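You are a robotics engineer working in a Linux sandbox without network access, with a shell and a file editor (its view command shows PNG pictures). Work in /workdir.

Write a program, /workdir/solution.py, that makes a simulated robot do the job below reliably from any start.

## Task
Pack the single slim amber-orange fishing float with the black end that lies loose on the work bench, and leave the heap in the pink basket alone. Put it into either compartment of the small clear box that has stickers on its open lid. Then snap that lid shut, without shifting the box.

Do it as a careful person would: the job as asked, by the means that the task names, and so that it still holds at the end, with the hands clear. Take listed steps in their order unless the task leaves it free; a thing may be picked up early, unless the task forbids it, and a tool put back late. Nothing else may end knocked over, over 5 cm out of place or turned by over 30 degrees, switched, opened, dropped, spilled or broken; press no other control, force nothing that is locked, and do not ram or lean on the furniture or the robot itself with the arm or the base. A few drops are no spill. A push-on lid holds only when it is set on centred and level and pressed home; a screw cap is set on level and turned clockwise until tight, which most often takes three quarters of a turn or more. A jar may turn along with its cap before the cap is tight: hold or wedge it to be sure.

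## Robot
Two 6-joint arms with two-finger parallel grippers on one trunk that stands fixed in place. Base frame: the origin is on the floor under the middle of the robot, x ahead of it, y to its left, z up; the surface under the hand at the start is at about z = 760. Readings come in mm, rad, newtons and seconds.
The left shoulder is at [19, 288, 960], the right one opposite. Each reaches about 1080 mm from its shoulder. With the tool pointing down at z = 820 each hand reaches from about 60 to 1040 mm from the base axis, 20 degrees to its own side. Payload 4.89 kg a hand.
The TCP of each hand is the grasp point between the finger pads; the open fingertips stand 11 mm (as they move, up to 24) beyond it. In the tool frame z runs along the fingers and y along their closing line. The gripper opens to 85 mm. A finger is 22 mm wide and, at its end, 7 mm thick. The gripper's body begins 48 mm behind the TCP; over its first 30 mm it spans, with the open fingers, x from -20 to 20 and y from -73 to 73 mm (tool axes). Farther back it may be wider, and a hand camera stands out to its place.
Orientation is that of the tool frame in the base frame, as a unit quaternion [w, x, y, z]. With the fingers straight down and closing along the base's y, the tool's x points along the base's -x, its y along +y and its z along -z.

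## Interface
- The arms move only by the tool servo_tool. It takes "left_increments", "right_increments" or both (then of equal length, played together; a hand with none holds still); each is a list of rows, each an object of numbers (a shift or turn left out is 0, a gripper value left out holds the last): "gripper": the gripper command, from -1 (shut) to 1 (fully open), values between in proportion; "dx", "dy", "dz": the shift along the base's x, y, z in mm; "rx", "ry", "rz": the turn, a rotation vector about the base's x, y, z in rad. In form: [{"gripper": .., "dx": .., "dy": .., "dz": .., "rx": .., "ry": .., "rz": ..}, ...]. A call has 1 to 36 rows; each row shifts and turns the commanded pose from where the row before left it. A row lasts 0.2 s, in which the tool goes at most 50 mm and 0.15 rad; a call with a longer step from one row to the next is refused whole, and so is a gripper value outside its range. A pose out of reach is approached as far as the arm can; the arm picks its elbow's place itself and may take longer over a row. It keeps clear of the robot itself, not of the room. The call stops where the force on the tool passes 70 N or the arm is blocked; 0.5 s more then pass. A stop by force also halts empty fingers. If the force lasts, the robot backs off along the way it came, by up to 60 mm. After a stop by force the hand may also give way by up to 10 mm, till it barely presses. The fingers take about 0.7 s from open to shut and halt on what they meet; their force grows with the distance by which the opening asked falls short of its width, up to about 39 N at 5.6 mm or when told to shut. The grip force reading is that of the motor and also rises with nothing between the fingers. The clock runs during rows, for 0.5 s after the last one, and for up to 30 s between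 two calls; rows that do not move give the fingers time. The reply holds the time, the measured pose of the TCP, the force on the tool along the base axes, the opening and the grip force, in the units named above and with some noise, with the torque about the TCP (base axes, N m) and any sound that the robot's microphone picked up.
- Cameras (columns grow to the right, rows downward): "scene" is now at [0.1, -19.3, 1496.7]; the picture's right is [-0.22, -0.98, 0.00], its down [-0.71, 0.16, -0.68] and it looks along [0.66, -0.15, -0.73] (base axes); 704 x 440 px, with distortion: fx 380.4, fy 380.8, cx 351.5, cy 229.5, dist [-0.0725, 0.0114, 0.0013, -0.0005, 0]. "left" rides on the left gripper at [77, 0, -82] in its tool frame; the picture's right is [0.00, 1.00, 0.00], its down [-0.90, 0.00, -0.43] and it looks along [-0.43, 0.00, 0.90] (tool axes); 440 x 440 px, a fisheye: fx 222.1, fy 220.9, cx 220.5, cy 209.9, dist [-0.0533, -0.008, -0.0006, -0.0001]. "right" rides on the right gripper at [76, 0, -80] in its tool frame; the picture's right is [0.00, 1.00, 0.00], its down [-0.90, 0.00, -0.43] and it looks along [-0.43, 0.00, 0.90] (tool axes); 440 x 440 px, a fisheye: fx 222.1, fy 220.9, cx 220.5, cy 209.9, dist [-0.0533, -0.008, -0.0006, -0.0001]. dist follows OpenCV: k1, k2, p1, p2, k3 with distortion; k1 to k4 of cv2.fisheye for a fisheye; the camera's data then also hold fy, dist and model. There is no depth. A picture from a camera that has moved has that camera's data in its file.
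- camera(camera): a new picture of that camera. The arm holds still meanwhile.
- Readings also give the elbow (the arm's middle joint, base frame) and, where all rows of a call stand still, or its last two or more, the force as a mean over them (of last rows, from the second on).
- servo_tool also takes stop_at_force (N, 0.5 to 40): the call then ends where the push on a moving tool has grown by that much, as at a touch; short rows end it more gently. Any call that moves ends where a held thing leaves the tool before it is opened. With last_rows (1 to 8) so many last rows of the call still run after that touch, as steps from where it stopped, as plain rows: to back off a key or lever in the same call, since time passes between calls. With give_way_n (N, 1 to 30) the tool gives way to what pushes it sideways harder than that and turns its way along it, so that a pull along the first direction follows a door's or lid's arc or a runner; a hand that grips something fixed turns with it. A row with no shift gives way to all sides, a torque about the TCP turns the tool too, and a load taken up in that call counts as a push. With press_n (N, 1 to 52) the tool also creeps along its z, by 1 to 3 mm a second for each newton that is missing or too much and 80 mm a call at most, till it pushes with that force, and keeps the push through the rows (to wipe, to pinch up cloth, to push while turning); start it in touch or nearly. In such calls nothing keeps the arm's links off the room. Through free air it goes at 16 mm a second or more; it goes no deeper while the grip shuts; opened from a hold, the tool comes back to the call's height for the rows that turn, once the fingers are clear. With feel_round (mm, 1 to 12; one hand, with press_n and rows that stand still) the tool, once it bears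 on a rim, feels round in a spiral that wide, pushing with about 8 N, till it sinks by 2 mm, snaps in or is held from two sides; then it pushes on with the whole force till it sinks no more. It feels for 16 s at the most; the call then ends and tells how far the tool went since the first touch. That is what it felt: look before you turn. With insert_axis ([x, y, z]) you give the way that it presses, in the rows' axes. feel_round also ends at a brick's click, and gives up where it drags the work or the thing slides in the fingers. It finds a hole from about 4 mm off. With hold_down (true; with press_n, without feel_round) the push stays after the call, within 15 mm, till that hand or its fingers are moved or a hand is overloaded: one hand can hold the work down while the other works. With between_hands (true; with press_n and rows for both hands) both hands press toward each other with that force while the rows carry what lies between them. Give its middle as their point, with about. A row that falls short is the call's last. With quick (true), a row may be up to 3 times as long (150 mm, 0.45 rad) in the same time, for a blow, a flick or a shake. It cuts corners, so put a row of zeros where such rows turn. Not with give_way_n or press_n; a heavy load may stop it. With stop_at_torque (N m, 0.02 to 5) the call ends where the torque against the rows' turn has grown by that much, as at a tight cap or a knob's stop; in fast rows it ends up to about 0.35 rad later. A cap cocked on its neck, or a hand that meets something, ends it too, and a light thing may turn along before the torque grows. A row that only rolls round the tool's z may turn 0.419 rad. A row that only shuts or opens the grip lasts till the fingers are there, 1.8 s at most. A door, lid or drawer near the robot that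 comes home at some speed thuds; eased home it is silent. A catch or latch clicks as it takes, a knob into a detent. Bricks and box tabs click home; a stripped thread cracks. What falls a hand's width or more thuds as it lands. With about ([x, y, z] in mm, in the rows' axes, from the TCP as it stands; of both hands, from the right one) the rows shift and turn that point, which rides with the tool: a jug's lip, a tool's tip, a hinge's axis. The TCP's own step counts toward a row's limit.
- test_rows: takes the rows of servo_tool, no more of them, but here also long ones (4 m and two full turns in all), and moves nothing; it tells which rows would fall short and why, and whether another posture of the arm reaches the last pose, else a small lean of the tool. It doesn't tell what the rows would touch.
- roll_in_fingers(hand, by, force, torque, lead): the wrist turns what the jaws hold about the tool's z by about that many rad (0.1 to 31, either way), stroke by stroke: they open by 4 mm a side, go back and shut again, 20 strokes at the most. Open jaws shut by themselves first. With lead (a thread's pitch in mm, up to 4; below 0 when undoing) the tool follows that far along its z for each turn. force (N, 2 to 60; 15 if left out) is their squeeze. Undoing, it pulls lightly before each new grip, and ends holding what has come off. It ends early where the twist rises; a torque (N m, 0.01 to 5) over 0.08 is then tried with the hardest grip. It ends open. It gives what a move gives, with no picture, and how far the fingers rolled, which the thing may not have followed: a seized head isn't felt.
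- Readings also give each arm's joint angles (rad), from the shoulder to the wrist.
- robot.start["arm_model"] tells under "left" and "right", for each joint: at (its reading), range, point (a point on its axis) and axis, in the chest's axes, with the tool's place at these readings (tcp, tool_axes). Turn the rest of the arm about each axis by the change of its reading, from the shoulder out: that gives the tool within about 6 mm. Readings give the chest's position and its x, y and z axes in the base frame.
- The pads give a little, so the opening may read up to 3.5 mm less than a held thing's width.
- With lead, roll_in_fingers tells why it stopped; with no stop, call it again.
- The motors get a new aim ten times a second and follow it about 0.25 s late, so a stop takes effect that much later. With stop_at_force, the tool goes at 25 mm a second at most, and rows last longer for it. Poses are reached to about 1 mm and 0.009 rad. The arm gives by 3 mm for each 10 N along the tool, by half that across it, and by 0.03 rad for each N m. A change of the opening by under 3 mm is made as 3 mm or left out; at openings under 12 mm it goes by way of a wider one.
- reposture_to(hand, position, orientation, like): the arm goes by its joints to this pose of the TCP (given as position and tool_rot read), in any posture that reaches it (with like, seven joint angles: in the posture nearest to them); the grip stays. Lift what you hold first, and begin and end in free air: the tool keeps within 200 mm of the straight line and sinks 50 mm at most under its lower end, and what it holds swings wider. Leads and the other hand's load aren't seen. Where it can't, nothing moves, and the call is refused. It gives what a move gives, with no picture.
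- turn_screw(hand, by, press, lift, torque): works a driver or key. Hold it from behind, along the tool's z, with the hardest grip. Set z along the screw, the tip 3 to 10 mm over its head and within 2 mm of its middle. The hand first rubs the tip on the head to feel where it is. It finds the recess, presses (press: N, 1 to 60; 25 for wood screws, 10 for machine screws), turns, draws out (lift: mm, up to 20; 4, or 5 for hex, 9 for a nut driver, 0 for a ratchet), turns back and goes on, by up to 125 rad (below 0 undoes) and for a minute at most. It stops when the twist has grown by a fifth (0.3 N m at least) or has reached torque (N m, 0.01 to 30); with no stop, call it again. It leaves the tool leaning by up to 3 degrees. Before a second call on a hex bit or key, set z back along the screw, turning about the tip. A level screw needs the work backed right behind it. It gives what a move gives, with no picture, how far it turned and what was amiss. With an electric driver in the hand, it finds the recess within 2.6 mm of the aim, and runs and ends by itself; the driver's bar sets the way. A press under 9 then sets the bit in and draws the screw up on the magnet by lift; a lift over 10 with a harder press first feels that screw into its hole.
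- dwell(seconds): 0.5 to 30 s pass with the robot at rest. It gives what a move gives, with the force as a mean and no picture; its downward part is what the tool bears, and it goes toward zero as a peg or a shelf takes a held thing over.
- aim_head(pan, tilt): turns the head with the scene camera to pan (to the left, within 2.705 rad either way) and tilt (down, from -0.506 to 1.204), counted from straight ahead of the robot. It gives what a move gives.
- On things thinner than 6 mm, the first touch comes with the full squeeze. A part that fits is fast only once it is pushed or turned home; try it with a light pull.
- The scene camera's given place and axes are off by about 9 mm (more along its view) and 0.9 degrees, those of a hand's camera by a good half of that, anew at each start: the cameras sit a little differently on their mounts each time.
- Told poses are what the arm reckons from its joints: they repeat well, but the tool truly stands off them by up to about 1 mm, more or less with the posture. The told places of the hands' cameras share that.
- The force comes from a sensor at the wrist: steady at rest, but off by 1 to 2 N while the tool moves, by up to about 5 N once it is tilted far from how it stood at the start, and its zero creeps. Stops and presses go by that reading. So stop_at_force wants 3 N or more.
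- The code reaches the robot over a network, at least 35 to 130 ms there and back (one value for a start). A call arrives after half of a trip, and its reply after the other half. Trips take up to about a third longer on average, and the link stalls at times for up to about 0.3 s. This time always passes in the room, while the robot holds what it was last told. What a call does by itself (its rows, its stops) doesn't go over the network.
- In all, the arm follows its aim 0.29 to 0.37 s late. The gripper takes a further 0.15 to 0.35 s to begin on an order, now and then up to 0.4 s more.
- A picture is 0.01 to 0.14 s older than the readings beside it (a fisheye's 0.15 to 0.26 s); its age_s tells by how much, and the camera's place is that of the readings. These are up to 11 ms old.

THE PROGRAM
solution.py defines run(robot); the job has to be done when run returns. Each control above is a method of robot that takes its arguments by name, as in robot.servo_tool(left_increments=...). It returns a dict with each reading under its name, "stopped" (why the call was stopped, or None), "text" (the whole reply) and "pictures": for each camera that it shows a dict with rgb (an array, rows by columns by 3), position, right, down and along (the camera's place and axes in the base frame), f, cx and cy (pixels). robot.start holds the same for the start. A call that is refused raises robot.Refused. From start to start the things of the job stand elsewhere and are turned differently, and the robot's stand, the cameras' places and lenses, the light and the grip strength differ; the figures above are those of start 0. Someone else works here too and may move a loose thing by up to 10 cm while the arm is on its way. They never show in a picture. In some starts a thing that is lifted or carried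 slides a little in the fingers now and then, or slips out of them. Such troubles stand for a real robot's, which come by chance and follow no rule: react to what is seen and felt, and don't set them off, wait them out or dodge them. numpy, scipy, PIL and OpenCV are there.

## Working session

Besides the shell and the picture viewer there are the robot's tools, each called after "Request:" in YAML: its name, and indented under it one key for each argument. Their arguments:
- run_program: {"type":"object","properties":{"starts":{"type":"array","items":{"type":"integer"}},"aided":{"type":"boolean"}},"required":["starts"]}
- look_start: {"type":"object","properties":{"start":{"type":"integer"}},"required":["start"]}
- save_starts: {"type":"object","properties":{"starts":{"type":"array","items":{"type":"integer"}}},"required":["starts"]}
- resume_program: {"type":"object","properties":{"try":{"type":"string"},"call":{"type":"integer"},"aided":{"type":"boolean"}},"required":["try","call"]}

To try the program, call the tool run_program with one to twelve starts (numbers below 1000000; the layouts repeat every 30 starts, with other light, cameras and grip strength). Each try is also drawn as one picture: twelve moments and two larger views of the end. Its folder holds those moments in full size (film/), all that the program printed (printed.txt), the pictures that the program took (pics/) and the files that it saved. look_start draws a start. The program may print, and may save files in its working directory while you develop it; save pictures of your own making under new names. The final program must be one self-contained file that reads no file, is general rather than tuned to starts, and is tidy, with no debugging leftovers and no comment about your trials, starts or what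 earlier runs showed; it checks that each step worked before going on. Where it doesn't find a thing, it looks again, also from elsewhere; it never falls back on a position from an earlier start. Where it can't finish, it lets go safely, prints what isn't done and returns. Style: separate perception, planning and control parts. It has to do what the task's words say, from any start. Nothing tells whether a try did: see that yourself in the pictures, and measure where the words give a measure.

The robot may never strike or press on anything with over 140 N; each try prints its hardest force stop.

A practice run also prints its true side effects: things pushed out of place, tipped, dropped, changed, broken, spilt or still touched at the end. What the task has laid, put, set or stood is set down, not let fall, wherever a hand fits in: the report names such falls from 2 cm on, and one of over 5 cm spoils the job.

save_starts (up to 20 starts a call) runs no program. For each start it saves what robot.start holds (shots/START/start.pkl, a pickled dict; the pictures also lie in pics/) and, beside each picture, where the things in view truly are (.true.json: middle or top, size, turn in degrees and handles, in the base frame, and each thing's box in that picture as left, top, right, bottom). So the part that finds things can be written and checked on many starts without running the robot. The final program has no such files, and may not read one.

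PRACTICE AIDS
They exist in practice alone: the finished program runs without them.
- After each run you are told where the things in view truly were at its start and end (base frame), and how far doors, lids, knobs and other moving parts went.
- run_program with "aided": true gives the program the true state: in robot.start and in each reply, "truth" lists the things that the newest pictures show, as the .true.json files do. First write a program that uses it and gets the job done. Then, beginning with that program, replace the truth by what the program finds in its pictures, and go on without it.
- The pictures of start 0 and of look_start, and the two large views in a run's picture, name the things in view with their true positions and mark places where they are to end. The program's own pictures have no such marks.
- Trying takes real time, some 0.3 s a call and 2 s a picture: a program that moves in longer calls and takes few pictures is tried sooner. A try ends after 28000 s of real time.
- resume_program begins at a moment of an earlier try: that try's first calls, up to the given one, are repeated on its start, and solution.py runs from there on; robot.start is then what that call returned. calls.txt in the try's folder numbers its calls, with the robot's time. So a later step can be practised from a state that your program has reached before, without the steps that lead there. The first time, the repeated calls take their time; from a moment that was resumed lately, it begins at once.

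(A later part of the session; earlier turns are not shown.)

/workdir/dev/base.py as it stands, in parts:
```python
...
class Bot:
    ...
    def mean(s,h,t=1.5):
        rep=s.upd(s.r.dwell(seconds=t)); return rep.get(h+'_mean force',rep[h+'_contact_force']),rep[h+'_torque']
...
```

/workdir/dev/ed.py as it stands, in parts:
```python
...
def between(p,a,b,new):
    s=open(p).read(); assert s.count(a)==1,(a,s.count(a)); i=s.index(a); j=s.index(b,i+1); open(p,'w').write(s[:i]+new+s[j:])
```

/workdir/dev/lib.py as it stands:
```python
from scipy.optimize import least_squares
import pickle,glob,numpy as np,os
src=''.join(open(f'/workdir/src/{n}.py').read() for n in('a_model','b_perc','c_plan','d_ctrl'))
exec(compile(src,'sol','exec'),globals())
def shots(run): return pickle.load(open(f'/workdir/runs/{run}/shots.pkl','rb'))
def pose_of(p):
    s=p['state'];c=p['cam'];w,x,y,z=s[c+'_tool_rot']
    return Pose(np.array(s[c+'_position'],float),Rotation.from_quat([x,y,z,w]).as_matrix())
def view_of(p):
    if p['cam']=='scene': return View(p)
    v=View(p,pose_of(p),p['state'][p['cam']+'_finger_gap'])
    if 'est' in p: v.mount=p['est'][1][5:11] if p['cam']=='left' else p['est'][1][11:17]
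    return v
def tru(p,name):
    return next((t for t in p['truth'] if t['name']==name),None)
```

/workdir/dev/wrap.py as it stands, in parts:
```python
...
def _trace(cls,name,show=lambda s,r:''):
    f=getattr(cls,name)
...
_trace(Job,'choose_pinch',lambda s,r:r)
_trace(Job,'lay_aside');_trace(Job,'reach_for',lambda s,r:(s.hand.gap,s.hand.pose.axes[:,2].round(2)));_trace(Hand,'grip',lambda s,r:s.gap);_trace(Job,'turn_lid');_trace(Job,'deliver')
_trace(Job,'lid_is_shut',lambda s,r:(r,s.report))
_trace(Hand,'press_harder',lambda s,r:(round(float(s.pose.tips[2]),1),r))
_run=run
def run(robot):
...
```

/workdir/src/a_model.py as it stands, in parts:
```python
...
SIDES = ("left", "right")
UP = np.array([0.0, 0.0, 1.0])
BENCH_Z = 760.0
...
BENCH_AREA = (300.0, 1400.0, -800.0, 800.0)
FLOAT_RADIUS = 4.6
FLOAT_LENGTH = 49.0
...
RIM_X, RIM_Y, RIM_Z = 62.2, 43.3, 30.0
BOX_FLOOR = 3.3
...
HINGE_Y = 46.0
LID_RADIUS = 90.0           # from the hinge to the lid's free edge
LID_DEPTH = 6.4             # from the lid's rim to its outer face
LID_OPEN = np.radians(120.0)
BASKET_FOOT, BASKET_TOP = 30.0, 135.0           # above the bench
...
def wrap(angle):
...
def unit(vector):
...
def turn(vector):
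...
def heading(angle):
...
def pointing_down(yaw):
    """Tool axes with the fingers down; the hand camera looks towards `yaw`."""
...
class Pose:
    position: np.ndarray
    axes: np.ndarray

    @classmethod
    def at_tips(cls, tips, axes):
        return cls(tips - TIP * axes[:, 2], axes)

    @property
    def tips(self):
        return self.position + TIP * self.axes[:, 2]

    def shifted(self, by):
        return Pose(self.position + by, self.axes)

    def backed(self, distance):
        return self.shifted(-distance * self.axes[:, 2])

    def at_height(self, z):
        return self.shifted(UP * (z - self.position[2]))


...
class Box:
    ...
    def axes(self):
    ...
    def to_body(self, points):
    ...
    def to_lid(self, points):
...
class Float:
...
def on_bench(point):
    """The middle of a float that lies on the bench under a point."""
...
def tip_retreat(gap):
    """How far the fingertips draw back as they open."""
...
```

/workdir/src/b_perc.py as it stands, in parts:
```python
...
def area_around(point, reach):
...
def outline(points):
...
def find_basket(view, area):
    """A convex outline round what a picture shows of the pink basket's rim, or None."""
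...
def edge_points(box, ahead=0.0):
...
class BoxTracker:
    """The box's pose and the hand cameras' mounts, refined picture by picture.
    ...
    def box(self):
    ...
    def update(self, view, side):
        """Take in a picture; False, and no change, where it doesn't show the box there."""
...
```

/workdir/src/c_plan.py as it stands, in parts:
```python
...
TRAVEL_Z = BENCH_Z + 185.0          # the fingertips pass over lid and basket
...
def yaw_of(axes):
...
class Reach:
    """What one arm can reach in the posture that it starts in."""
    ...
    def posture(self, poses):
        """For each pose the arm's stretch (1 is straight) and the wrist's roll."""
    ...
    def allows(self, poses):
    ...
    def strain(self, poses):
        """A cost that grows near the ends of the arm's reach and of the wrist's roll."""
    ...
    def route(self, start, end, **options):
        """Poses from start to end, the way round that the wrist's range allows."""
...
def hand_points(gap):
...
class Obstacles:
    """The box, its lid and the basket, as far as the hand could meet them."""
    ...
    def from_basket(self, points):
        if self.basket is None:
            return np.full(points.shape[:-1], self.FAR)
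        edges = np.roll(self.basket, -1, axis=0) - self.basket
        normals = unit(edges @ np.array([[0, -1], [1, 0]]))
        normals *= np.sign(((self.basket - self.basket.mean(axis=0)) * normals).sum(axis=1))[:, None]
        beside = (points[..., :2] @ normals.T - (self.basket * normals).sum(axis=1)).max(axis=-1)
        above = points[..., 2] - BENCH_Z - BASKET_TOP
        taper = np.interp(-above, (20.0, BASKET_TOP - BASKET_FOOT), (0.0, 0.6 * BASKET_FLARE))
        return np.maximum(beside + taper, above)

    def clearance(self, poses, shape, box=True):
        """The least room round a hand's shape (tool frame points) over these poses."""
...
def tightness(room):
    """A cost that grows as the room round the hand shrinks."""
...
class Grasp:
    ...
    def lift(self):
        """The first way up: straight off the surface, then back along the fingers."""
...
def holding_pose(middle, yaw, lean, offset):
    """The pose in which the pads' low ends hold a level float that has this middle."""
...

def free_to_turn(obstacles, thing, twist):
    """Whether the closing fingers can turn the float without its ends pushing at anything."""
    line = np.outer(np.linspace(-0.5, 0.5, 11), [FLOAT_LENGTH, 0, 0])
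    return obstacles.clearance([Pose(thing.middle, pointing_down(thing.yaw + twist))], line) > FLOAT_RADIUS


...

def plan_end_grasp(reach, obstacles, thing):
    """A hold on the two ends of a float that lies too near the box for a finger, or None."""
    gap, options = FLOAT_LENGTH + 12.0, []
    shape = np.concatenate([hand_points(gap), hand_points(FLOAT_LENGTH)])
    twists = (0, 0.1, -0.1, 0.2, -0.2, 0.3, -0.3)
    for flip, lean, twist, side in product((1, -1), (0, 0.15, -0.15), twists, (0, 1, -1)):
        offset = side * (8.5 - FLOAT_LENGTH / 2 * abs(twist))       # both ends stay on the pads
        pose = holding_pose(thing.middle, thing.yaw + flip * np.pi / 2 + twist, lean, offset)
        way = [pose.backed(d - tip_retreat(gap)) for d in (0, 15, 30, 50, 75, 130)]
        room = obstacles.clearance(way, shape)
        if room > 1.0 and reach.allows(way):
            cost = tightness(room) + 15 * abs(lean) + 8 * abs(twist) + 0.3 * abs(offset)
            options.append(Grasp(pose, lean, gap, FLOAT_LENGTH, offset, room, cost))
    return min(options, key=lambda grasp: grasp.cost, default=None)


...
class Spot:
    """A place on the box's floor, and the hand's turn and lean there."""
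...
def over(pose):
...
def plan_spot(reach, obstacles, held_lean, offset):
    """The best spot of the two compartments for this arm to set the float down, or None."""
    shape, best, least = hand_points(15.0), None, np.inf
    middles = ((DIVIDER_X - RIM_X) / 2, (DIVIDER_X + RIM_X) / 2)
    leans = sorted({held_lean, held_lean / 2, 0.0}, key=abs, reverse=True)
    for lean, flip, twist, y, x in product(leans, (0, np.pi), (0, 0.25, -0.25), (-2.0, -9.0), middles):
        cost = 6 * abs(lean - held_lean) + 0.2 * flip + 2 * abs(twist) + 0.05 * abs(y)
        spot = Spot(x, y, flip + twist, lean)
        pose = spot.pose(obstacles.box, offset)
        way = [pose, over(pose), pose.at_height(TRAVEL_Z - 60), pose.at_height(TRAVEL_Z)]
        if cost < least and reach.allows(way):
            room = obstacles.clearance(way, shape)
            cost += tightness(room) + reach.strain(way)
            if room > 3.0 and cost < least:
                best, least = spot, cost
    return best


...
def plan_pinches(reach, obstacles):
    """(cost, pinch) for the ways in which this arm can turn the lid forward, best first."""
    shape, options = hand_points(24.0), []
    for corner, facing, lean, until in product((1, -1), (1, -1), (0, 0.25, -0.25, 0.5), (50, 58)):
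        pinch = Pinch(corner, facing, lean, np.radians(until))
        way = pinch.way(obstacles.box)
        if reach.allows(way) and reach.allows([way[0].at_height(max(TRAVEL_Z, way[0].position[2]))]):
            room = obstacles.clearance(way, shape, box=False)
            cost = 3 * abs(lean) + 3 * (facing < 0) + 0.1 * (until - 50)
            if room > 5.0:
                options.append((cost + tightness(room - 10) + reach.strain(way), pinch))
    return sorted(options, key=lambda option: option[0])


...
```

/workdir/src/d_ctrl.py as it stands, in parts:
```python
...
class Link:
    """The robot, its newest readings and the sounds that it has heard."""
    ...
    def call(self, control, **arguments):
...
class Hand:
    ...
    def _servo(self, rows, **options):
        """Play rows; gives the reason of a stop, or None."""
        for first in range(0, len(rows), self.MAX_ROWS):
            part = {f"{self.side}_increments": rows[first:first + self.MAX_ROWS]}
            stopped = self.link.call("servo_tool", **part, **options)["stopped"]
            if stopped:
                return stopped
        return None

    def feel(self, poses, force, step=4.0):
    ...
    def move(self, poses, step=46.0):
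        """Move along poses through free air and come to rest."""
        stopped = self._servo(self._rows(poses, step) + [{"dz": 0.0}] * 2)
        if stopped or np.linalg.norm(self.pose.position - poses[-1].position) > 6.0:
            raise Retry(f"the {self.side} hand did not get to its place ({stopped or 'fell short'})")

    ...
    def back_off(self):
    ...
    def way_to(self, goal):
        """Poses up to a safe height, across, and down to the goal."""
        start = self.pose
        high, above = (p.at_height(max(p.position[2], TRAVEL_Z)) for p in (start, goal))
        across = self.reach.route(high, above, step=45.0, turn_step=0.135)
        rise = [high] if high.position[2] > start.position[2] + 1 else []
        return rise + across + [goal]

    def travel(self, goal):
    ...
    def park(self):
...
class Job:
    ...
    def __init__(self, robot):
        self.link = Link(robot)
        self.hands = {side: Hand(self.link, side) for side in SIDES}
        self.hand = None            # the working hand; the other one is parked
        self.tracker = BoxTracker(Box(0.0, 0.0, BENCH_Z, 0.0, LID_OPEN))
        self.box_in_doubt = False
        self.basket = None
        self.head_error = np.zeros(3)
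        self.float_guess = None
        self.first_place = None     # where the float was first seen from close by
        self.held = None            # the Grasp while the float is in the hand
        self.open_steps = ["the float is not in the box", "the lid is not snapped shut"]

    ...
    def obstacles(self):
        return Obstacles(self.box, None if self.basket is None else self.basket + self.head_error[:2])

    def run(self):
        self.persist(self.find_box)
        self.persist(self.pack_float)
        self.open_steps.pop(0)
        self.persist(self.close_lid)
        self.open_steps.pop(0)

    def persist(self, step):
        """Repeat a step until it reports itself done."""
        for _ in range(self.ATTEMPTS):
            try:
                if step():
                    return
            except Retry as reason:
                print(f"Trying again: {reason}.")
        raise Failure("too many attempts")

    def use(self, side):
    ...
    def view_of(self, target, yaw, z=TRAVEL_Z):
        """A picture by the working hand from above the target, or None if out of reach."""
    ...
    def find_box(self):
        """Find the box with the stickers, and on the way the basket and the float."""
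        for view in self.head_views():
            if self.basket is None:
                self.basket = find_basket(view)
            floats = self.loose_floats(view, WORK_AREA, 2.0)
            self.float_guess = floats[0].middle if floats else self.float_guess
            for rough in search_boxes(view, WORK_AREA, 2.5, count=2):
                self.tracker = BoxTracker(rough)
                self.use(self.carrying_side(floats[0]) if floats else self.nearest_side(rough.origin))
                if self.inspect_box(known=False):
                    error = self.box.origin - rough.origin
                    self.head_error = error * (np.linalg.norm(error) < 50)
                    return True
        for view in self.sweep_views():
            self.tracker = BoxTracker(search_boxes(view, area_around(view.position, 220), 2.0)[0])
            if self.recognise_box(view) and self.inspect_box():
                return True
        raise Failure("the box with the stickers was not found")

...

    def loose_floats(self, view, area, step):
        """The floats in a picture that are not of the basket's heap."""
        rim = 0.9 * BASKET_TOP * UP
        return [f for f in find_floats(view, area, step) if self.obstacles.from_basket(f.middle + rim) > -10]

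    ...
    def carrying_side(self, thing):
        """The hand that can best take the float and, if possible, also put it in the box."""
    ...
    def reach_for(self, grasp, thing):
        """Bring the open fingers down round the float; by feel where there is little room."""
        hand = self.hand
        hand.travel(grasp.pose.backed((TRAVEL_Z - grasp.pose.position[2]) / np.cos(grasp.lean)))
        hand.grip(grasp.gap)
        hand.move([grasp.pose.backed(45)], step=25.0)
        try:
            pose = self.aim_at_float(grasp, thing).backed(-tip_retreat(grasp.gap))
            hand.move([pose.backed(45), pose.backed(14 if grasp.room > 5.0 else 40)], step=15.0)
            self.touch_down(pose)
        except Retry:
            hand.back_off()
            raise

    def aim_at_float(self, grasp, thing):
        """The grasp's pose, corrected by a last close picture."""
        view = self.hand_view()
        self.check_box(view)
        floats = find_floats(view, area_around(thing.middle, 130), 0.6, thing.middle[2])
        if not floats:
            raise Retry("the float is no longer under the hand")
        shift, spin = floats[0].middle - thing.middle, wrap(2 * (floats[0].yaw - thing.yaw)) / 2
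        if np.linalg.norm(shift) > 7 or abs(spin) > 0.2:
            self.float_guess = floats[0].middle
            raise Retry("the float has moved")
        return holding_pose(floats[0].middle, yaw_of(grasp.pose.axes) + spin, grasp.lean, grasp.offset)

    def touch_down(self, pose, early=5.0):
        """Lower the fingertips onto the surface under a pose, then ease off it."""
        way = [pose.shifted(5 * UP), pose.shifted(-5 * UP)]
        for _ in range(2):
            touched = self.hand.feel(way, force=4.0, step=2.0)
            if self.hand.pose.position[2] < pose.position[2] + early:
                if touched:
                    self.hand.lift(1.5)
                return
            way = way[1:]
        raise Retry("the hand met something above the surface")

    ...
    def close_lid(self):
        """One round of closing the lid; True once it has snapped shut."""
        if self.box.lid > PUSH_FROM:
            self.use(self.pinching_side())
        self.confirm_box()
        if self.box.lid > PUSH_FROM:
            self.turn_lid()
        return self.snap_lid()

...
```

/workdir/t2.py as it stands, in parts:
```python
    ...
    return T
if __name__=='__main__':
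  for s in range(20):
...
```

```bash
cd /workdir && python3 - <<'E'
from dev.ed import *
# planning: off-centre grasps
between(C,'def free_to_turn(','def plan_end_grasp(','''def free_to_lie(obstacles, middle, yaw):
    """Whether the closing fingers can bring the float there without its ends pushing at anything."""
    line = np.outer(np.linspace(-0.5, 0.5, 11), [FLOAT_LENGTH, 0, 0])
    return obstacles.clearance([Pose(middle, pointing_down(yaw))], line) > FLOAT_RADIUS


def plan_grasp(reach, obstacles, thing):
    """The roomiest and most upright way to take the float across its body, or None.

    With a wide gap the hand can stand aside of the float; one finger then pushes it to the middle.
    """
    best = None
    leans, twists, slides = (0, 0.17, -0.17, 0.33, -0.33, 0.5, -0.5), (0, 0.3, -0.3), (0, 7, -7)
    for gap, asides, gap_cost in ((30.0, (0,), 0.0), (17.0, (0,), 1.5), (44.0, (12, -12), 3.0),
                                  (60.0, (20, -20), 6.0)):
        shape = np.concatenate([hand_points(gap), hand_points(2 * FLOAT_RADIUS)])
        for aside, slide, flip, lean, twist in product(asides, slides, (0, np.pi), leans, twists):
            cost = gap_cost + 8 * abs(lean) + 8 * abs(twist) + 0.7 * abs(slide)
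            offset = slide - 15 * np.sin(lean)
            if abs(offset) > 8 or (aside and twist) or (best and cost >= best.cost):
                continue
            middle, yaw = thing.middle + aside * heading(thing.yaw + np.pi / 2), thing.yaw + flip + twist
            pose = holding_pose(middle, yaw, lean, offset)
            way = [pose.backed(d) for d in (0, 15, 30, 50, 75, 100, 130)]
            if not reach.allows(way) or ((twist or aside) and not free_to_lie(obstacles, middle, yaw)):
                continue
            room = obstacles.clearance([p.shifted(2 * UP) for p in way], shape)
            cost += tightness(room) + reach.strain(way)
            if room > 2.0 and (best is None or cost < best.cost):
                best = Grasp(pose, lean, gap, 2 * FLOAT_RADIUS, offset, room, cost)
    return best


''')
# control
sub(D,'''            stopped = self.link.call("servo_tool", **part, **options)["stopped"]
            if stopped:
                return stopped
        return None
''','''            reply = self.link.call("servo_tool", **part, **options)
            if reply["stopped"] or "out of reach" in reply["text"]:
                return reply["stopped"]
        return None
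''')
sub(D,'''        """Play rows; gives the reason of a stop, or None."""''','''        """Play rows as far as the arm can follow them; gives the reason of a stop, or None."""''')
sub(D,'''        if stopped or np.linalg.norm(self.pose.position - poses[-1].position) > 6.0:
''','''        askew = Rotation.from_matrix(self.pose.axes @ poses[-1].axes.T).magnitude()
        if stopped or askew > 0.06 or np.linalg.norm(self.pose.position - poses[-1].position) > 6.0:
''')
sub(D,'''        self.basket = None
        self.head_error''','''        self.basket = None          # its outline as the head camera has it
        self.rim_parts = []         # outlines of its parts from close by
        self.head_error''')
sub(D,'''        return Obstacles(self.box, None if self.basket is None else self.basket + self.head_error[:2])
''','''        if self.basket is None:
            return Obstacles(self.box, None)
        rim = np.concatenate([self.basket + self.head_error[:2], *self.rim_parts])
        return Obstacles(self.box, outline(rim))
''')
sub(D,'''        """Repeat a step until it reports itself done."""
        for _ in range(self.ATTEMPTS):
            try:
                if step():
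''','''        """Repeat a step until it reports itself done, every third time from the parked pose."""
        for attempt in range(1, self.ATTEMPTS + 1):
            try:
                if attempt % 3 == 0 and self.hand is not None and self.held is None:
                    self.hand.park()
                if step():
''')
sub(D,"self.basket = find_basket(view)","self.basket = find_basket(view, BENCH_AREA)")
sub(D,'''    def loose_floats(self''','''    def measure_basket(self, place, radius):
        """Before work near the basket, add a close look at its rim to the head's rough outline."""
        distance = self.obstacles.from_basket(place + BASKET_TOP * UP)
        if self.basket is None or distance > radius:
            return
        x, y = self.basket.mean(axis=0) - place[:2]
        bearing, yaw = np.arctan2(y, x), yaw_of(self.hand.pose.axes)
        target = place + max(0.0, distance - 50) * heading(bearing)
        view = self.view_of(target, yaw + wrap(2 * (bearing + np.pi / 2 - yaw)) / 2)
        part = find_basket(view, area_around(target, 200)) if view else None
        if part is not None:
            self.rim_parts.append(part)

    def loose_floats(self''')
sub(D,'''                return True
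            self.use(self.carrying_side(thing))
''','''                return True
            self.measure_basket(thing.middle, 130.0)
            self.use(self.carrying_side(thing))
''')
sub(D,'''        self.persist(self.find_box)
''','''        self.persist(self.find_box)
''')
sub(D,'''                    self.head_error = error * (np.linalg.norm(error) < 50)
                    return True
''','''                    self.head_error = error * (np.linalg.norm(error) < 50)
                    self.measure_basket(self.box.origin, 170.0)
                    return True
''')
sub(D,'''            self.touch_down(pose)
        except Retry:
            hand.back_off()
''','''            self.touch_down(pose, ease=max(1.5, 0.6 + tip_retreat(grasp.gap) - tip_retreat(grasp.width)))
        except Retry:
            hand.back_off()
''')
sub(D,"def touch_down(self, pose, early=5.0):","def touch_down(self, pose, early=5.0, ease=1.5):")
sub(D,"self.hand.lift(1.5)","self.hand.lift(ease)")
sub(D,'''        return holding_pose(floats[0].middle, yaw_of(grasp.pose.axes) + spin, grasp.lean, grasp.offset)
''','''        axes = turn(UP * spin)
        return Pose(floats[0].middle + axes @ (grasp.pose.position - thing.middle), axes @ grasp.pose.axes)
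''')
sub(W,"_trace(Job,'lay_aside');","_trace(Job,'measure_basket',lambda s,r:[(p.min(0).round().tolist(),p.max(0).round().tolist()) for p in s.rim_parts]);_trace(Job,'lay_aside');")
E
grep -h "^truly, at the start" -r runs 2>/dev/null | head -1; python3 - <<'E'
import pickle
d=pickle.load(open('/workdir/shots/3/start.pkl','rb'))
print(d.keys()); print(d['arm_model']['left']['range'])
E
```

```text
dict_keys(['stopped', 'text', 'time', 'left_position', 'left_tool_rot', 'left_contact_force', 'left_torque', 'left_finger_gap', 'left_grip_force', 'left_joint angles', 'left_elbow', 'right_position', 'right_tool_rot', 'right_contact_force', 'right_torque', 'right_finger_gap', 'right_grip_force', 'right_joint angles', 'right_elbow', 'chest position', 'chest axes', 'head pan, tilt', 'pictures', 'arm_model'])
[[-2.96706, 2.96706], [-1.65806, 1.95477], [0.0, 0.0], [0.03491, 2.86234], [-1.15192, 4.76475], [-2.96706, 2.96706], [-3.05433, 3.05433]]
```

```bash
cd /workdir && nproc && cat > dev/mock.py <<'E'
# kinematic stand-in: exact perception, simple contacts; for finding logic errors only
import os;os.environ['OMP_NUM_THREADS']=os.environ['OPENBLAS_NUM_THREADS']='1'
exec(open('/workdir/dev/lib.py').read())
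import sys,io,contextlib,traceback,inspect
cv2.setNumThreads(1)
STARTS=[{k:v for k,v in pickle.load(open(f'/workdir/shots/{s}/start.pkl','rb')).items() if k!='pictures'} for s in range(20)]
def rim(c,r=55):
    a=np.radians(np.arange(0,360,15)+.1);p=np.c_[np.cos(a),np.sin(a)]
    return c+(np.sign(p)*(136.5-r,140.5-r)+r*p)@turn(UP*np.radians(4))[:2,:2].T
SH={}
class World:
    class Refused(Exception):pass
    def __init__(s,seed,wide=0):
        g=s.g=np.random.default_rng(seed);s.start=dict(STARTS[seed%20])
        off=np.array([g.choice([-50,0,50]),g.choice([-50,0,50])]);s.basket=rim(off+(939.,-61.))
        while 1:
            s.box=Box(*(off+(g.uniform(490-wide,730+wide),g.uniform(-300-wide,70+wide))),760.,g.uniform(-np.pi,np.pi),LID_OPEN)
            s.fl=Float(on_bench(off+(g.uniform(500-wide,745+wide),g.uniform(-280-wide,215+wide))),g.uniform(-np.pi,np.pi))
            O=Obstacles(s.box,s.basket);b=s.box.to_body(s.fl.middle)
            if O.from_basket(np.r_[edge_points(s.box)[:,:2].T,[np.full(137,880)]].T).min()<25 or O.from_basket(s.fl.middle+115*UP)<35:continue
            if abs(b[0])<RIM_X+45 and -RIM_Y-45<b[1]<RIM_Y+45+50:continue
            break
        s.desc=(off.tolist(),np.round([s.box.x,s.box.y,np.degrees(s.box.yaw)]).tolist(),np.round([*s.fl.middle[:2],np.degrees(s.fl.yaw)]).tolist())
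        s.R={k:Reach(s.start,k) for k in SIDES};L=Link(s)
        s.pose={k:Hand(L,k).pose for k in SIDES};s.gap={k:85. for k in SIDES}
        s.held=None;s.pinch=None;s.press=0;s.shut=False;s.notes=[];s.room=(99,'');s.t=0;s.herr=g.normal(0,10,2);s.berr=g.normal(0,5,2)
    def rd(s,**k):
        r=dict(stopped=None,text='',heard=None)
        for h in SIDES:
            x,y,z,w=Rotation.from_matrix(s.pose[h].axes).as_quat()
            r.update({h+'_position':s.pose[h].position.tolist(),h+'_tool_rot':[w,x,y,z],h+'_finger_gap':s.gap[h],h+'_contact_force':[0,0,5.]})
        return {**r,**k}
    def aim_head(s,**k):return s.rd()
    def dwell(s,**k):return s.rd()
    def test_rows(s,**k):return s.rd()
    def camera(s,camera):
        if camera=='scene':p=np.array([0,0,1500.])
        else:p=s.pose[camera].position+s.pose[camera].axes@(77,0,-82)
        return s.rd(pictures={camera:dict(position=p,cam=camera)})
    def grip(s,h,g):
        p=s.pose[h];was=s.gap[h];s.gap[h]=g
        if s.held and s.held[0]==h:
            if g>s.held[3]+1:
                f=s.fl;b=s.box.to_body(f.middle);z=BOX_FLOOR*(abs(b[0])<RIM_X and abs(b[1])<RIM_Y)
                if b[2]-z>15:s.notes.append('drop')
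                s.fl=Float(on_bench(f.middle)+z*UP,f.yaw);s.held=None
            else:s.gap[h]=s.held[3]
            return
        l=(s.fl.middle-p.tips)@p.axes;c=heading(s.fl.yaw)@p.axes[:,1]
        if g<9 and abs(l[0])<16 and abs(l[1])<was/2 and -16<l[2]<4:
            w=49. if abs(c)>.8 else 9.2;s.gap[h]=w
            s.held=(h,l*(1,0,1),np.array([0,1.,0]) if w>20 else np.array([1.,0,0]),w);s.sync(h);return
        q=s.box.to_lid(p.tips)
        s.pinch=h if g<6 and was>6 and abs(q[0])<RIM_X+5 and 60<q[1]<LID_RADIUS-8 and abs(q[2]-3)<4 else None
        if s.pinch:s.gap[h]=6.
    def sync(s,h):
        p=s.pose[h]
        if s.held and s.held[0]==h:
            a=p.axes@s.held[2];s.fl=Float(p.tips+p.axes@s.held[1],np.arctan2(a[1],a[0]))
        if s.pinch==h:
            q=s.box.to_body(p.tips)-(0,HINGE_Y,RIM_Z);s.box=replace(s.box,lid=np.arctan2(q[2],-q[1])-0.04)
    def servo_tool(s,left_increments=None,right_increments=None,stop_at_force=None):
        h='left' if left_increments else 'right';rows=left_increments or right_increments
        st=[f.function for f in inspect.stack(0)[2:9]];s.t+=.6
        if not rows or len(rows)>36:raise s.Refused('rows')
        if 'press_harder' in st:
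            s.press+=1;s.shut=s.press>2
            if s.shut:s.box=replace(s.box,lid=0.)
            return s.rd(heard='click' if s.shut else None)
        for r in rows:
            if 'gripper' in r:s.grip(h,(r['gripper']+1)/2*85);continue
            d,w=(np.array([r.get(k,0) for k in ks]) for ks in(('dx','dy','dz'),('rx','ry','rz')))
            if np.linalg.norm(d)>50 or np.linalg.norm(w)>.15:raise s.Refused('step')
            p=s.pose[h];n=Pose(p.position+d,turn(w)@p.axes);a,ro=s.R[h].posture([p,n]);s.t+=.2
            if a[1]>0.999 or abs(np.unwrap(ro)[1])>3.0544:
                s.notes.append(f'short {st[1:5]} {a[1]:.3f} {np.unwrap(ro).round(2)}');return s.rd(text='out of reach')
            s.pose[h]=n;s.sync(h)
            lid=bool({'turn_lid','snap_lid'}&set(st))
            if stop_at_force:
                b=s.box.to_body(n.tips);inside=abs(b[0])<RIM_X and abs(b[1])<RIM_Y+5
                z=760+11*abs(n.axes[2,0])-tip_retreat(s.gap[h])+inside*BOX_FLOOR-0.8
                if 'snap_lid' in st:z=760+RIM_Z+LID_DEPTH+(0.5 if s.shut else 3.5)
                if n.tips[2]<z and d[2]<0:
                    s.pose[h]=n.shifted(UP*(z-n.tips[2]));s.sync(h);return s.rd(stopped='touch')
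            if n.position[2]<1010:
                k=round(s.gap[h]);SH[k]=SH[k] if k in SH else hand_points(k)
                c=Obstacles(s.box,s.basket).clearance([n],SH[k],box=not lid or 'travel' in st)
                if c<s.room[0]:s.room=(round(c,1),st[1:5])
        return s.rd()
class View:
    def __init__(s,p,pose=None,gap=85):s.position=s.centre=p['position'];s.head=p['cam']=='scene'
def within(p,a):return a[0]<p[0]<a[1] and a[2]<p[1]<a[3]
def find_floats(v,area,step,z=BENCH_Z+FLOAT_RADIUS):
    m=W.fl.middle;m=v.position+(m-v.position)*(z-v.position[2])/(m[2]-v.position[2])+np.r_[W.herr,0]*v.head
    return [Float(m,W.fl.yaw+W.g.normal(0,.02))] if within(m,area) and not W.held and (v.head or np.linalg.norm((m-v.position)[:2])<300) else []
def find_held_float(v,p):return float(W.held[1][0]) if W.held else None
def search_boxes(v,area,step,count=1):return [replace(W.box,x=W.box.x+W.herr[0],y=W.box.y+W.herr[1],yaw=W.box.yaw+W.g.normal(0,.03))]
def find_stickered_box(v,a,l):return W.box
def sticker_match(v,b):return .9
def edge_visibility(v,b):return np.ones(137),np.ones(137)
def find_basket(v,area):
    c=W.basket.mean(0)
    if v.head:return c+(W.basket-c)*.96+W.herr+W.berr
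    p=W.basket[np.linalg.norm(W.basket-v.position[:2],axis=1)<170];p=c+(p-c)*1.03
    return p if len(p)>1 else None
def _up(s,v,side):
    b=W.box;s.mean[:5]=np.array([b.x,b.y,b.z,b.yaw,b.lid])+W.g.normal(0,1,5)*(.4,.4,.2,.003,.005);s.pictures[side]+=1;return True
BoxTracker.update=_up
_la=Job.lay_aside
def _l(s,h):W.notes.append('aside-ends' if s.held.by_ends else 'relay');return _la(s,h)
Job.lay_aside=_l
def one(a):
    global W
    W=World(*a);o=io.StringIO()
    with contextlib.redirect_stdout(o):
        try:run(W)
        except Exception:print('CRASH',traceback.format_exc()[-600:])
    b=W.box.to_body(W.fl.middle)
    ok=W.shut and abs(b[0])<RIM_X and abs(b[1])<RIM_Y and 'Done' in o.getvalue()
    return a[0],ok,W.desc,W.room,W.notes,o.getvalue(),round(W.t)
if __name__=='__main__':
    from multiprocessing import Pool
    a,b,wide=map(int,sys.argv[1:4]);R=[]
    with Pool(os.cpu_count()) as P:
        for r in P.imap_unordered(one,[(i,wide) for i in range(a,b)]):
            R.append(r)
            if not r[1] or r[3][0]<1 or r[4] or 'Trying' in r[5]:
                print(r[0],r[1],r[2],r[3] if r[3][0]<3 else '',list(dict.fromkeys(r[4]))[:3],list(dict.fromkeys(r[5].strip().split('\n')))[:-1 if r[1] else None],flush=True)
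    print(sum(r[1] for r in R),'of',len(R),'time',np.percentile([r[6] for r in R],(50,95,100)))
E
time python3 dev/mock.py 0 60 0 2>&1 | cut -c1-420
```

```text
2
29 False ([50, -50], [662.0, -158.0, -85.0], [582.0, -320.0, -38.0])  [] ['Not done: the lid is not snapped shut (the hand cannot turn the lid).']
28 False ([0, 50], [718.0, -53.0, 103.0], [581.0, 175.0, 114.0])  ['relay'] ['Not done: the float is not in the box and the lid is not snapped shut (too many attempts).']
32 True ([50, -50], [677.0, -210.0, -64.0], [718.0, 151.0, 168.0])  [] ['Trying again: this hand cannot push the lid.']
39 True ([50, 0], [669.0, -250.0, -70.0], [692.0, 112.0, -126.0])  [] ['Trying again: this hand cannot push the lid.']
50 True ([50, 50], [740.0, -47.0, 170.0], [608.0, 90.0, -157.0])  ["short ['move', 'travel', 'snap_lid', 'close_lid'] 1.003 [1.78 1.7 ]"] ['Trying again: the right hand did not get to its place (fell short).']
58 of 60 time [114. 128. 274.]
real	0m42.438s
user	1m19.938s
sys	0m0.573s
```

```bash
cd /workdir && python3 - <<'E'
import json,glob,pickle,numpy as np
rows={}
for s in range(20):
    T={}
    for f in glob.glob(f'shots/{s}/pics/*.true.json'):
        t=json.load(open(f))
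        for x in (t if isinstance(t,list) else t['things']): T[x['name']]=x
    b=T.get('labelled sorting box');f=T.get('amber float')
    print(s,b and (b['centre'][:2],b['yaw']),f and (f['centre'][:2],f['yaw']))
E
timeout 570 python3 dev/mock.py 60 660 0 2>&1 | cut -c1-330 > mock1.txt; grep -c . mock1.txt; tail -1 mock1.txt; cat mock1.txt | head -70
```

```text
0 ([686.0, -73.0], -118.0) ([510.0, 32.0], -125.0)
1 ([475.0, -87.0], -116.0) ([575.0, 265.0], 176.0)
2 ([563.0, -173.0], -57.0) ([554.0, 226.0], 143.0)
3 ([648.0, -189.0], 32.0) ([751.0, 59.0], -127.0)
4 ([556.0, 67.0], 36.0) ([503.0, -45.0], -51.0)
5 ([548.0, 41.0], -112.0) ([817.0, 230.0], 146.0)
6 ([673.0, -230.0], 71.0) ([511.0, 38.0], 34.0)
7 ([746.0, -67.0], 34.0) ([514.0, 92.0], 136.0)
8 ([596.0, -266.0], 167.0) ([739.0, 202.0], -44.0)
9 ([543.0, 42.0], 179.0) ([824.0, -16.0], -156.0)
10 ([591.0, 125.0], -125.0) ([827.0, 184.0], -147.0)
11 ([640.0, -151.0], 90.0) ([624.0, 158.0], 46.0)
12 ([564.0, -42.0], -22.0) ([546.0, -156.0], -124.0)
13 ([519.0, 48.0], 79.0) ([524.0, 171.0], -25.0)
14 ([528.0, 16.0], -169.0) ([630.0, 184.0], 94.0)
15 ([678.0, -154.0], 143.0) ([664.0, 131.0], 0.0)
16 ([484.0, 98.0], -85.0) ([608.0, -22.0], -97.0)
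17 ([522.0, 87.0], -14.0) ([639.0, 175.0], 159.0)
18 ([512.0, -155.0], -118.0) ([782.0, 77.0], -165.0)
19 ([624.0, -92.0], -169.0) ([481.0, -32.0], 17.0)
28
584 of 600 time [115. 131. 285.]
78 True ([50, 0], [760.0, -108.0, 121.0], [641.0, 2.0, -43.0])  [] ['Trying again: this hand cannot push the lid.']
98 False ([0, 50], [694.0, -223.0, -75.0], [521.0, -57.0, -79.0])  [] ['Not done: the lid is not snapped shut (the hand cannot turn the lid).']
96 True ([50, 50], [716.0, -47.0, -4.0], [680.0, 109.0, -147.0])  ["short ['move', 'travel', 'snap_lid', 'close_lid'] 1.002 [-2.05 -1.96]"] ['Trying again: the left hand did not get to its place (fell short).']
159 False ([50, 50], [758.0, -190.0, -58.0], [575.0, -188.0, -122.0])  [] ['Not done: the lid is not snapped shut (the hand cannot turn the lid).']
158 True ([0, 50], [677.0, -30.0, 34.0], [682.0, 258.0, -55.0])  ["short ['move', 'travel', 'snap_lid', 'close_lid'] 1.007 [-1.54 -1.46]"] ['Trying again: the left hand did not get to its place (fell short).']
194 True ([50, 50], [748.0, -153.0, -7.0], [664.0, 243.0, -71.0])  [] ['Trying again: this hand cannot push the lid.']
197 True ([50, 50], [729.0, 46.0, 26.0], [629.0, 208.0, 174.0])  ["short ['move', 'travel', 'snap_lid', 'close_lid'] 1.010 [-1.69 -1.61]"] ['Trying again: the left hand did not get to its place (fell short).']
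229 False ([0, 50], [710.0, -248.0, -71.0], [652.0, -36.0, 70.0])  [] ['Not done: the lid is not snapped shut (the hand cannot turn the lid).']
243 True ([50, 0], [751.0, 5.0, 153.0], [621.0, -118.0, -35.0])  ["short ['move', 'travel', 'snap_lid', 'close_lid'] 1.009 [1.76 1.68]"] ['Trying again: the right hand did not get to its place (fell short).']
287 True ([50, 50], [711.0, -248.0, 76.0], [744.0, 238.0, -29.0])  ["short ['move', 'travel', 'reach_for', 'pick'] 0.999 [-2.19 -2.1 ]", "short ['move', 'travel', 'reach_for', 'pick'] 1.002 [-1.89 -1.81]"] ['Trying again: the right hand did not get to its place (fell short).']
318 False ([-50, 50], [627.0, -29.0, -82.0], [643.0, -208.0, 94.0])  [] ['Not done: the lid is not snapped shut (the hand cannot turn the lid).']
321 False ([0, 0], [708.0, -121.0, 81.0], [636.0, 166.0, 66.0])  ['relay'] ['Not done: the float is not in the box and the lid is not snapped shut (too many attempts).']
358 False ([50, 0], [675.0, 30.0, -135.0], [775.0, -67.0, 31.0]) (-0.2, ['feel', 'touch_down', 'reach_for', 'pick']) ['aside-ends'] ['Not done: the float is not in the box and the lid is not snapped shut (there is no free place in reach to take the float anew).']
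371 False ([50, -50], [763.0, -336.0, -73.0], [722.0, 154.0, -22.0])  [] ['Not done: the lid is not snapped shut (the hand cannot turn the lid).']
399 True ([50, 50], [711.0, -41.0, -4.0], [790.0, 176.0, -138.0])  ["short ['move', 'travel', 'snap_lid', 'close_lid'] 1.000 [-1.97 -1.88]"] ['Trying again: the left hand did not get to its place (fell short).']
403 False ([0, -50], [700.0, -347.0, -81.0], [680.0, -150.0, -13.0])  [] ['Not done: the lid is not snapped shut (the hand cannot turn the lid).']
436 True ([50, -50], [643.0, -304.0, 151.0], [782.0, 158.0, -57.0])  ["short ['move', 'travel', 'reach_for', 'pick'] 1.001 [0.96 0.84]", "short ['move', 'travel', 'reach_for', 'pick'] 1.001 [0.61 0.5 ]"] ['Trying again: the right hand did not get to its place (fell short).']
442 False ([0, 0], [680.0, -264.0, -76.0], [672.0, -97.0, 135.0])  [] ['Not done: the lid is not snapped shut (the hand cannot turn the lid).']
500 False ([0, 0], [679.0, -139.0, -91.0], [608.0, 164.0, 21.0])  [] ['Not done: the lid is not snapped shut (the hand cannot turn the lid).']
512 False ([0, -50], [719.0, -337.0, -96.0], [548.0, -203.0, 139.0])  [] ['Not done: the lid is not snapped shut (the hand cannot turn the lid).']
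513 False ([50, 0], [709.0, 12.0, -111.0], [601.0, 176.0, -120.0])  [] ['Not done: the lid is not snapped shut (the hand cannot turn the lid).']
529 False ([-50, -50], [529.0, 5.0, -87.0], [687.0, -15.0, -31.0])  [] ['Trying again: there is no room to take the float.', 'Not done: the float is not in the box and the lid is not snapped shut (too many attempts).']
550 False ([50, -50], [758.0, 11.0, 69.0], [764.0, 132.0, 66.0])  ['relay'] ['Not done: the float is not in the box and the lid is not snapped shut (there is no free place in reach to take the float anew).']
539 False ([-50, -50], [545.0, -90.0, -80.0], [693.0, -81.0, 167.0])  [] ['Trying again: there is no room to take the float.', 'Not done: the float is not in the box and the lid is not snapped shut (too many attempts).']
593 True ([50, 50], [722.0, -166.0, -60.0], [721.0, 142.0, 142.0]) (2.0, ['move', 'turn_lid', 'close_lid', 'persist']) [] ['Trying again: this hand cannot push the lid.']
595 True ([50, 0], [771.0, 60.0, 87.0], [643.0, -175.0, 179.0])  [] ['Trying again: this hand cannot push the lid.']
641 False ([50, -50], [756.0, -70.0, 75.0], [570.0, -309.0, -127.0])  ['relay'] ['Not done: the float is not in the box and the lid is not snapped shut (too many attempts).']
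584 of 600 time [115. 131. 285.]
```

```bash
cd /workdir && cat > t21.py <<'E'
import sys;sys.argv=['x']
exec(open('dev/mock.py').read().replace("__name__=='__main__'","False"))
for seed in (28,321,550,641):
    w=World(seed);O=Obstacles(w.box,w.basket);print(seed,w.desc)
    shape=hand_points(15.)
    for side in SIDES:
        R=w.R[side];print(' ',side,plan_spot(R,O,0.,0.),plan_spot(R,O,0.17,0.),plan_spot(R,O,-0.17,0.),plan_spot(R,O,0.,-2.))
        for flip,tw in product((0,np.pi),(0,.25,-.25)):
            p=Spot(30.,-9.,flip+tw,0.).pose(w.box,0.);way=[p,over(p),p.at_height(TRAVEL_Z-60),p.at_height(TRAVEL_Z)]
            s,r=R.posture(way);print('    ',round(flip+tw,2),s.max().round(3),r[0].round(2),round(O.clearance(way,shape),1))
E
python3 t21.py | cut -c1-260 | head -62
```

```text
28 ([0, 50], [718.0, -53.0, 103.0], [581.0, 175.0, 114.0])
  left None Spot(x=32.1, y=-2.0, turn=3.141592653589793, lean=0.17) None None
     0 0.881 -2.5 -19.1
     0.25 0.881 -2.25 -18.5
     -0.25 0.881 -2.75 -18.6
     3.14 0.881 0.64 -2.5
     3.39 0.881 0.89 -2.9
     2.89 0.881 0.39 -2.8
  right None Spot(x=-30.1, y=-2.0, turn=3.141592653589793, lean=0.17) None None
     0 0.854 2.99 -19.1
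     0.25 0.854 -3.04 -18.5
     -0.25 0.854 2.74 -18.6
     3.14 0.854 -0.15 -2.5
     3.39 0.854 0.1 -2.9
     2.89 0.854 -0.4 -2.8
321 ([0, 0], [708.0, -121.0, 81.0], [636.0, 166.0, 66.0])
  left None Spot(x=-30.1, y=-2.0, turn=0, lean=0.17) None None
     0 0.931 -2.8 -19.1
     0.25 0.931 -2.55 -17.5
     -0.25 0.931 -3.05 -17.2
     3.14 0.931 0.34 -2.5
     3.39 0.931 0.59 -2.9
     2.89 0.931 0.09 -2.8
  right Spot(x=-30.1, y=-2.0, turn=-0.25, lean=0.0) Spot(x=-30.1, y=-2.0, turn=0, lean=0.17) Spot(x=-30.1, y=-2.0, turn=-0.25, lean=0.0) None
     0 0.815 2.71 -19.1
     0.25 0.815 2.96 -17.5
     -0.25 0.815 2.46 -17.2
     3.14 0.815 -0.43 -2.5
     3.39 0.815 -0.18 -2.9
     2.89 0.815 -0.68 -2.8
550 ([50, -50], [758.0, 11.0, 69.0], [764.0, 132.0, 66.0])
  left Spot(x=-30.1, y=-2.0, turn=-0.25, lean=0.0) Spot(x=-30.1, y=-2.0, turn=3.141592653589793, lean=0.17) Spot(x=-30.1, y=-2.0, turn=-0.25, lean=0.0) Spot(x=-30.1, y=-2.0, turn=-0.25, lean=0.0)
     0 0.903 3.1 -13.6
     0.25 0.903 -2.93 -12.6
     -0.25 0.903 2.85 -13.1
     3.14 0.903 -0.04 -2.5
     3.39 0.903 0.21 -2.9
     2.89 0.903 -0.29 -2.8
  right Spot(x=-30.1, y=-2.0, turn=-0.25, lean=0.0) Spot(x=-30.1, y=-2.0, turn=0, lean=0.17) Spot(x=-30.1, y=-2.0, turn=-0.25, lean=0.0) Spot(x=-30.1, y=-2.0, turn=-0.25, lean=0.0)
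     0 0.947 2.37 -13.6
     0.25 0.947 2.62 -12.6
     -0.25 0.947 2.12 -13.1
     3.14 0.947 -0.78 -2.5
     3.39 0.947 -0.53 -2.9
     2.89 0.947 -1.03 -2.8
641 ([50, -50], [756.0, -70.0, 75.0], [570.0, -309.0, -127.0])
  left None Spot(x=-30.1, y=-2.0, turn=0, lean=0.17) None None
     0 0.946 -2.98 -23.1
     0.25 0.946 -2.73 -22.6
     -0.25 0.946 3.05 -19.9
     3.14 0.946 0.16 -2.5
     3.39 0.946 0.41 -2.9
     2.89 0.946 -0.09 -2.8
  right Spot(x=-30.1, y=-2.0, turn=-0.25, lean=0.0) Spot(x=-30.1, y=-2.0, turn=0, lean=0.17) Spot(x=-30.1, y=-2.0, turn=-0.25, lean=0.0) Spot(x=-30.1, y=-2.0, turn=-0.25, lean=0.0)
     0 0.894 2.56 -23.1
     0.25 0.894 2.81 -22.6
     -0.25 0.894 2.31 -19.9
     3.14 0.894 -0.58 -2.5
     3.39 0.894 -0.33 -2.9
     2.89 0.894 -0.83 -2.8
```

```bash
cd /workdir && python3 - <<'E'
from dev.ed import *
sub(C,"leans = sorted({held_lean, held_lean / 2, 0.0}, key=abs, reverse=True)","leans = sorted({held_lean, held_lean / 2, 0.0, 0.17, -0.17}, key=lambda lean: abs(lean - held_lean))")
sub(C,"(0, 0.25, -0.25, 0.5), (50, 58)):","(0, 0.25, -0.25, 0.5, 0.8, 1.1), (50, 58)):")
sub(C,'''    @property
    def lift(self):''','''    @property
    def approach(self):
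        return approach_to(self.pose)

    @property
    def lift(self):''') if 0 else None
sub(C,'''            if not reach.allows(way) or ((twist or aside) and not free_to_lie(obstacles, middle, yaw)):
                continue
''','''            if not reach.allows(way + [approach(pose)]):
                continue
            if (twist or aside) and not free_to_lie(obstacles, middle, yaw):
                continue
''')
sub(C,"if room > 1.0 and reach.allows(way):","if room > 1.0 and reach.allows(way + [approach(pose)]):")
sub(C,'''def free_to_lie(''','''def approach(pose):
    """The pose drawn back along the fingers to the travelling height."""
    return pose.backed((pose.position[2] - TRAVEL_Z) / pose.axes[2, 2])


def free_to_lie(''')
sub(D,"hand.travel(grasp.pose.backed((TRAVEL_Z - grasp.pose.position[2]) / np.cos(grasp.lean)))","hand.travel(approach(grasp.pose))")
sub(D,'''        across = self.reach.route(high, above, step=45.0, turn_step=0.135)
''','''        middle = (high.position + above.position) / 2
        inward = unit((self.reach.base - middle) * (1, 1, 0))
        for via in ((), (middle + 50 * inward,), (middle + 120 * inward,)):
            across = self.reach.route(high, above, via=via, step=45.0, turn_step=0.135)
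            if self.reach.posture(across)[0].max() < self.reach.MAX_STRETCH:
                break
''')
E
cat >> dev/mock.py <<'E'
E
sed -i 's/a,b,wide=map(int,sys.argv\[1:4\]);R=\[\]/wide=int(sys.argv[2]);L=eval(sys.argv[1]);R=[]/; s/for i in range(a,b)\]/for i in L]/' dev/mock.py
python3 dev/mock.py "[28,29,32,39,50]+[int(l.split()[0]) for l in open('mock1.txt')][:-1]" 0 | cut -c1-300
```

```text
29 True ([50, -50], [662.0, -158.0, -85.0], [582.0, -320.0, -38.0])  [] ['Trying again: the fingers did not close on the lid.']
32 True ([50, -50], [677.0, -210.0, -64.0], [718.0, 151.0, 168.0])  [] ['Trying again: this hand cannot push the lid.']
39 True ([50, 0], [669.0, -250.0, -70.0], [692.0, 112.0, -126.0])  [] ['Trying again: this hand cannot push the lid.']
78 True ([50, 0], [760.0, -108.0, 121.0], [641.0, 2.0, -43.0])  [] ['Trying again: this hand cannot push the lid.']
98 False ([0, 50], [694.0, -223.0, -75.0], [521.0, -57.0, -79.0])  [] ['Not done: the lid is not snapped shut (the hand cannot turn the lid).']
159 False ([50, 50], [758.0, -190.0, -58.0], [575.0, -188.0, -122.0])  [] ['Not done: the lid is not snapped shut (the hand cannot turn the lid).']
194 True ([50, 50], [748.0, -153.0, -7.0], [664.0, 243.0, -71.0])  [] ['Trying again: this hand cannot push the lid.']
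229 False ([0, 50], [710.0, -248.0, -71.0], [652.0, -36.0, 70.0])  [] ['Not done: the lid is not snapped shut (the hand cannot turn the lid).']
318 False ([-50, 50], [627.0, -29.0, -82.0], [643.0, -208.0, 94.0])  [] ['Not done: the lid is not snapped shut (the hand cannot turn the lid).']
371 False ([50, -50], [763.0, -336.0, -73.0], [722.0, 154.0, -22.0])  [] ['Not done: the lid is not snapped shut (the hand cannot turn the lid).']
358 False ([50, 0], [675.0, 30.0, -135.0], [775.0, -67.0, 31.0]) (-0.2, ['feel', 'touch_down', 'reach_for', 'pick']) ['aside-ends'] ['Not done: the float is not in the box and the lid is not snapped shut (there is no free place in reach to take the float anew).']
403 False ([0, -50], [700.0, -347.0, -81.0], [680.0, -150.0, -13.0])  [] ['Not done: the lid is not snapped shut (the hand cannot turn the lid).']
442 False ([0, 0], [680.0, -264.0, -76.0], [672.0, -97.0, 135.0])  [] ['Not done: the lid is not snapped shut (the hand cannot turn the lid).']
512 True ([0, -50], [719.0, -337.0, -96.0], [548.0, -203.0, 139.0])  ["short ['move', 'travel', 'turn_lid', 'close_lid'] 1.002 [-0.82 -0.85]", "short ['move', 'travel', 'turn_lid', 'close_lid'] 1.000 [-0.78 -0.82]", "short ['move', 'travel', 'turn_lid', 'close_lid'] 1.001 [-0.82 -0.85]"] ['Trying ag
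529 False ([-50, -50], [529.0, 5.0, -87.0], [687.0, -15.0, -31.0])  [] ['Trying again: there is no room to take the float.', 'Not done: the float is not in the box and the lid is not snapped shut (too many attempts).']
593 True ([50, 50], [722.0, -166.0, -60.0], [721.0, 142.0, 142.0])  [] ['Trying again: this hand cannot push the lid.']
539 False ([-50, -50], [545.0, -90.0, -80.0], [693.0, -81.0, 167.0])  [] ['Trying again: there is no room to take the float.', 'Not done: the float is not in the box and the lid is not snapped shut (too many attempts).']
595 True ([50, 0], [771.0, 60.0, 87.0], [643.0, -175.0, 179.0])  [] ['Trying again: this hand cannot push the lid.']
22 of 32 time [124.   164.45 211.  ]
```

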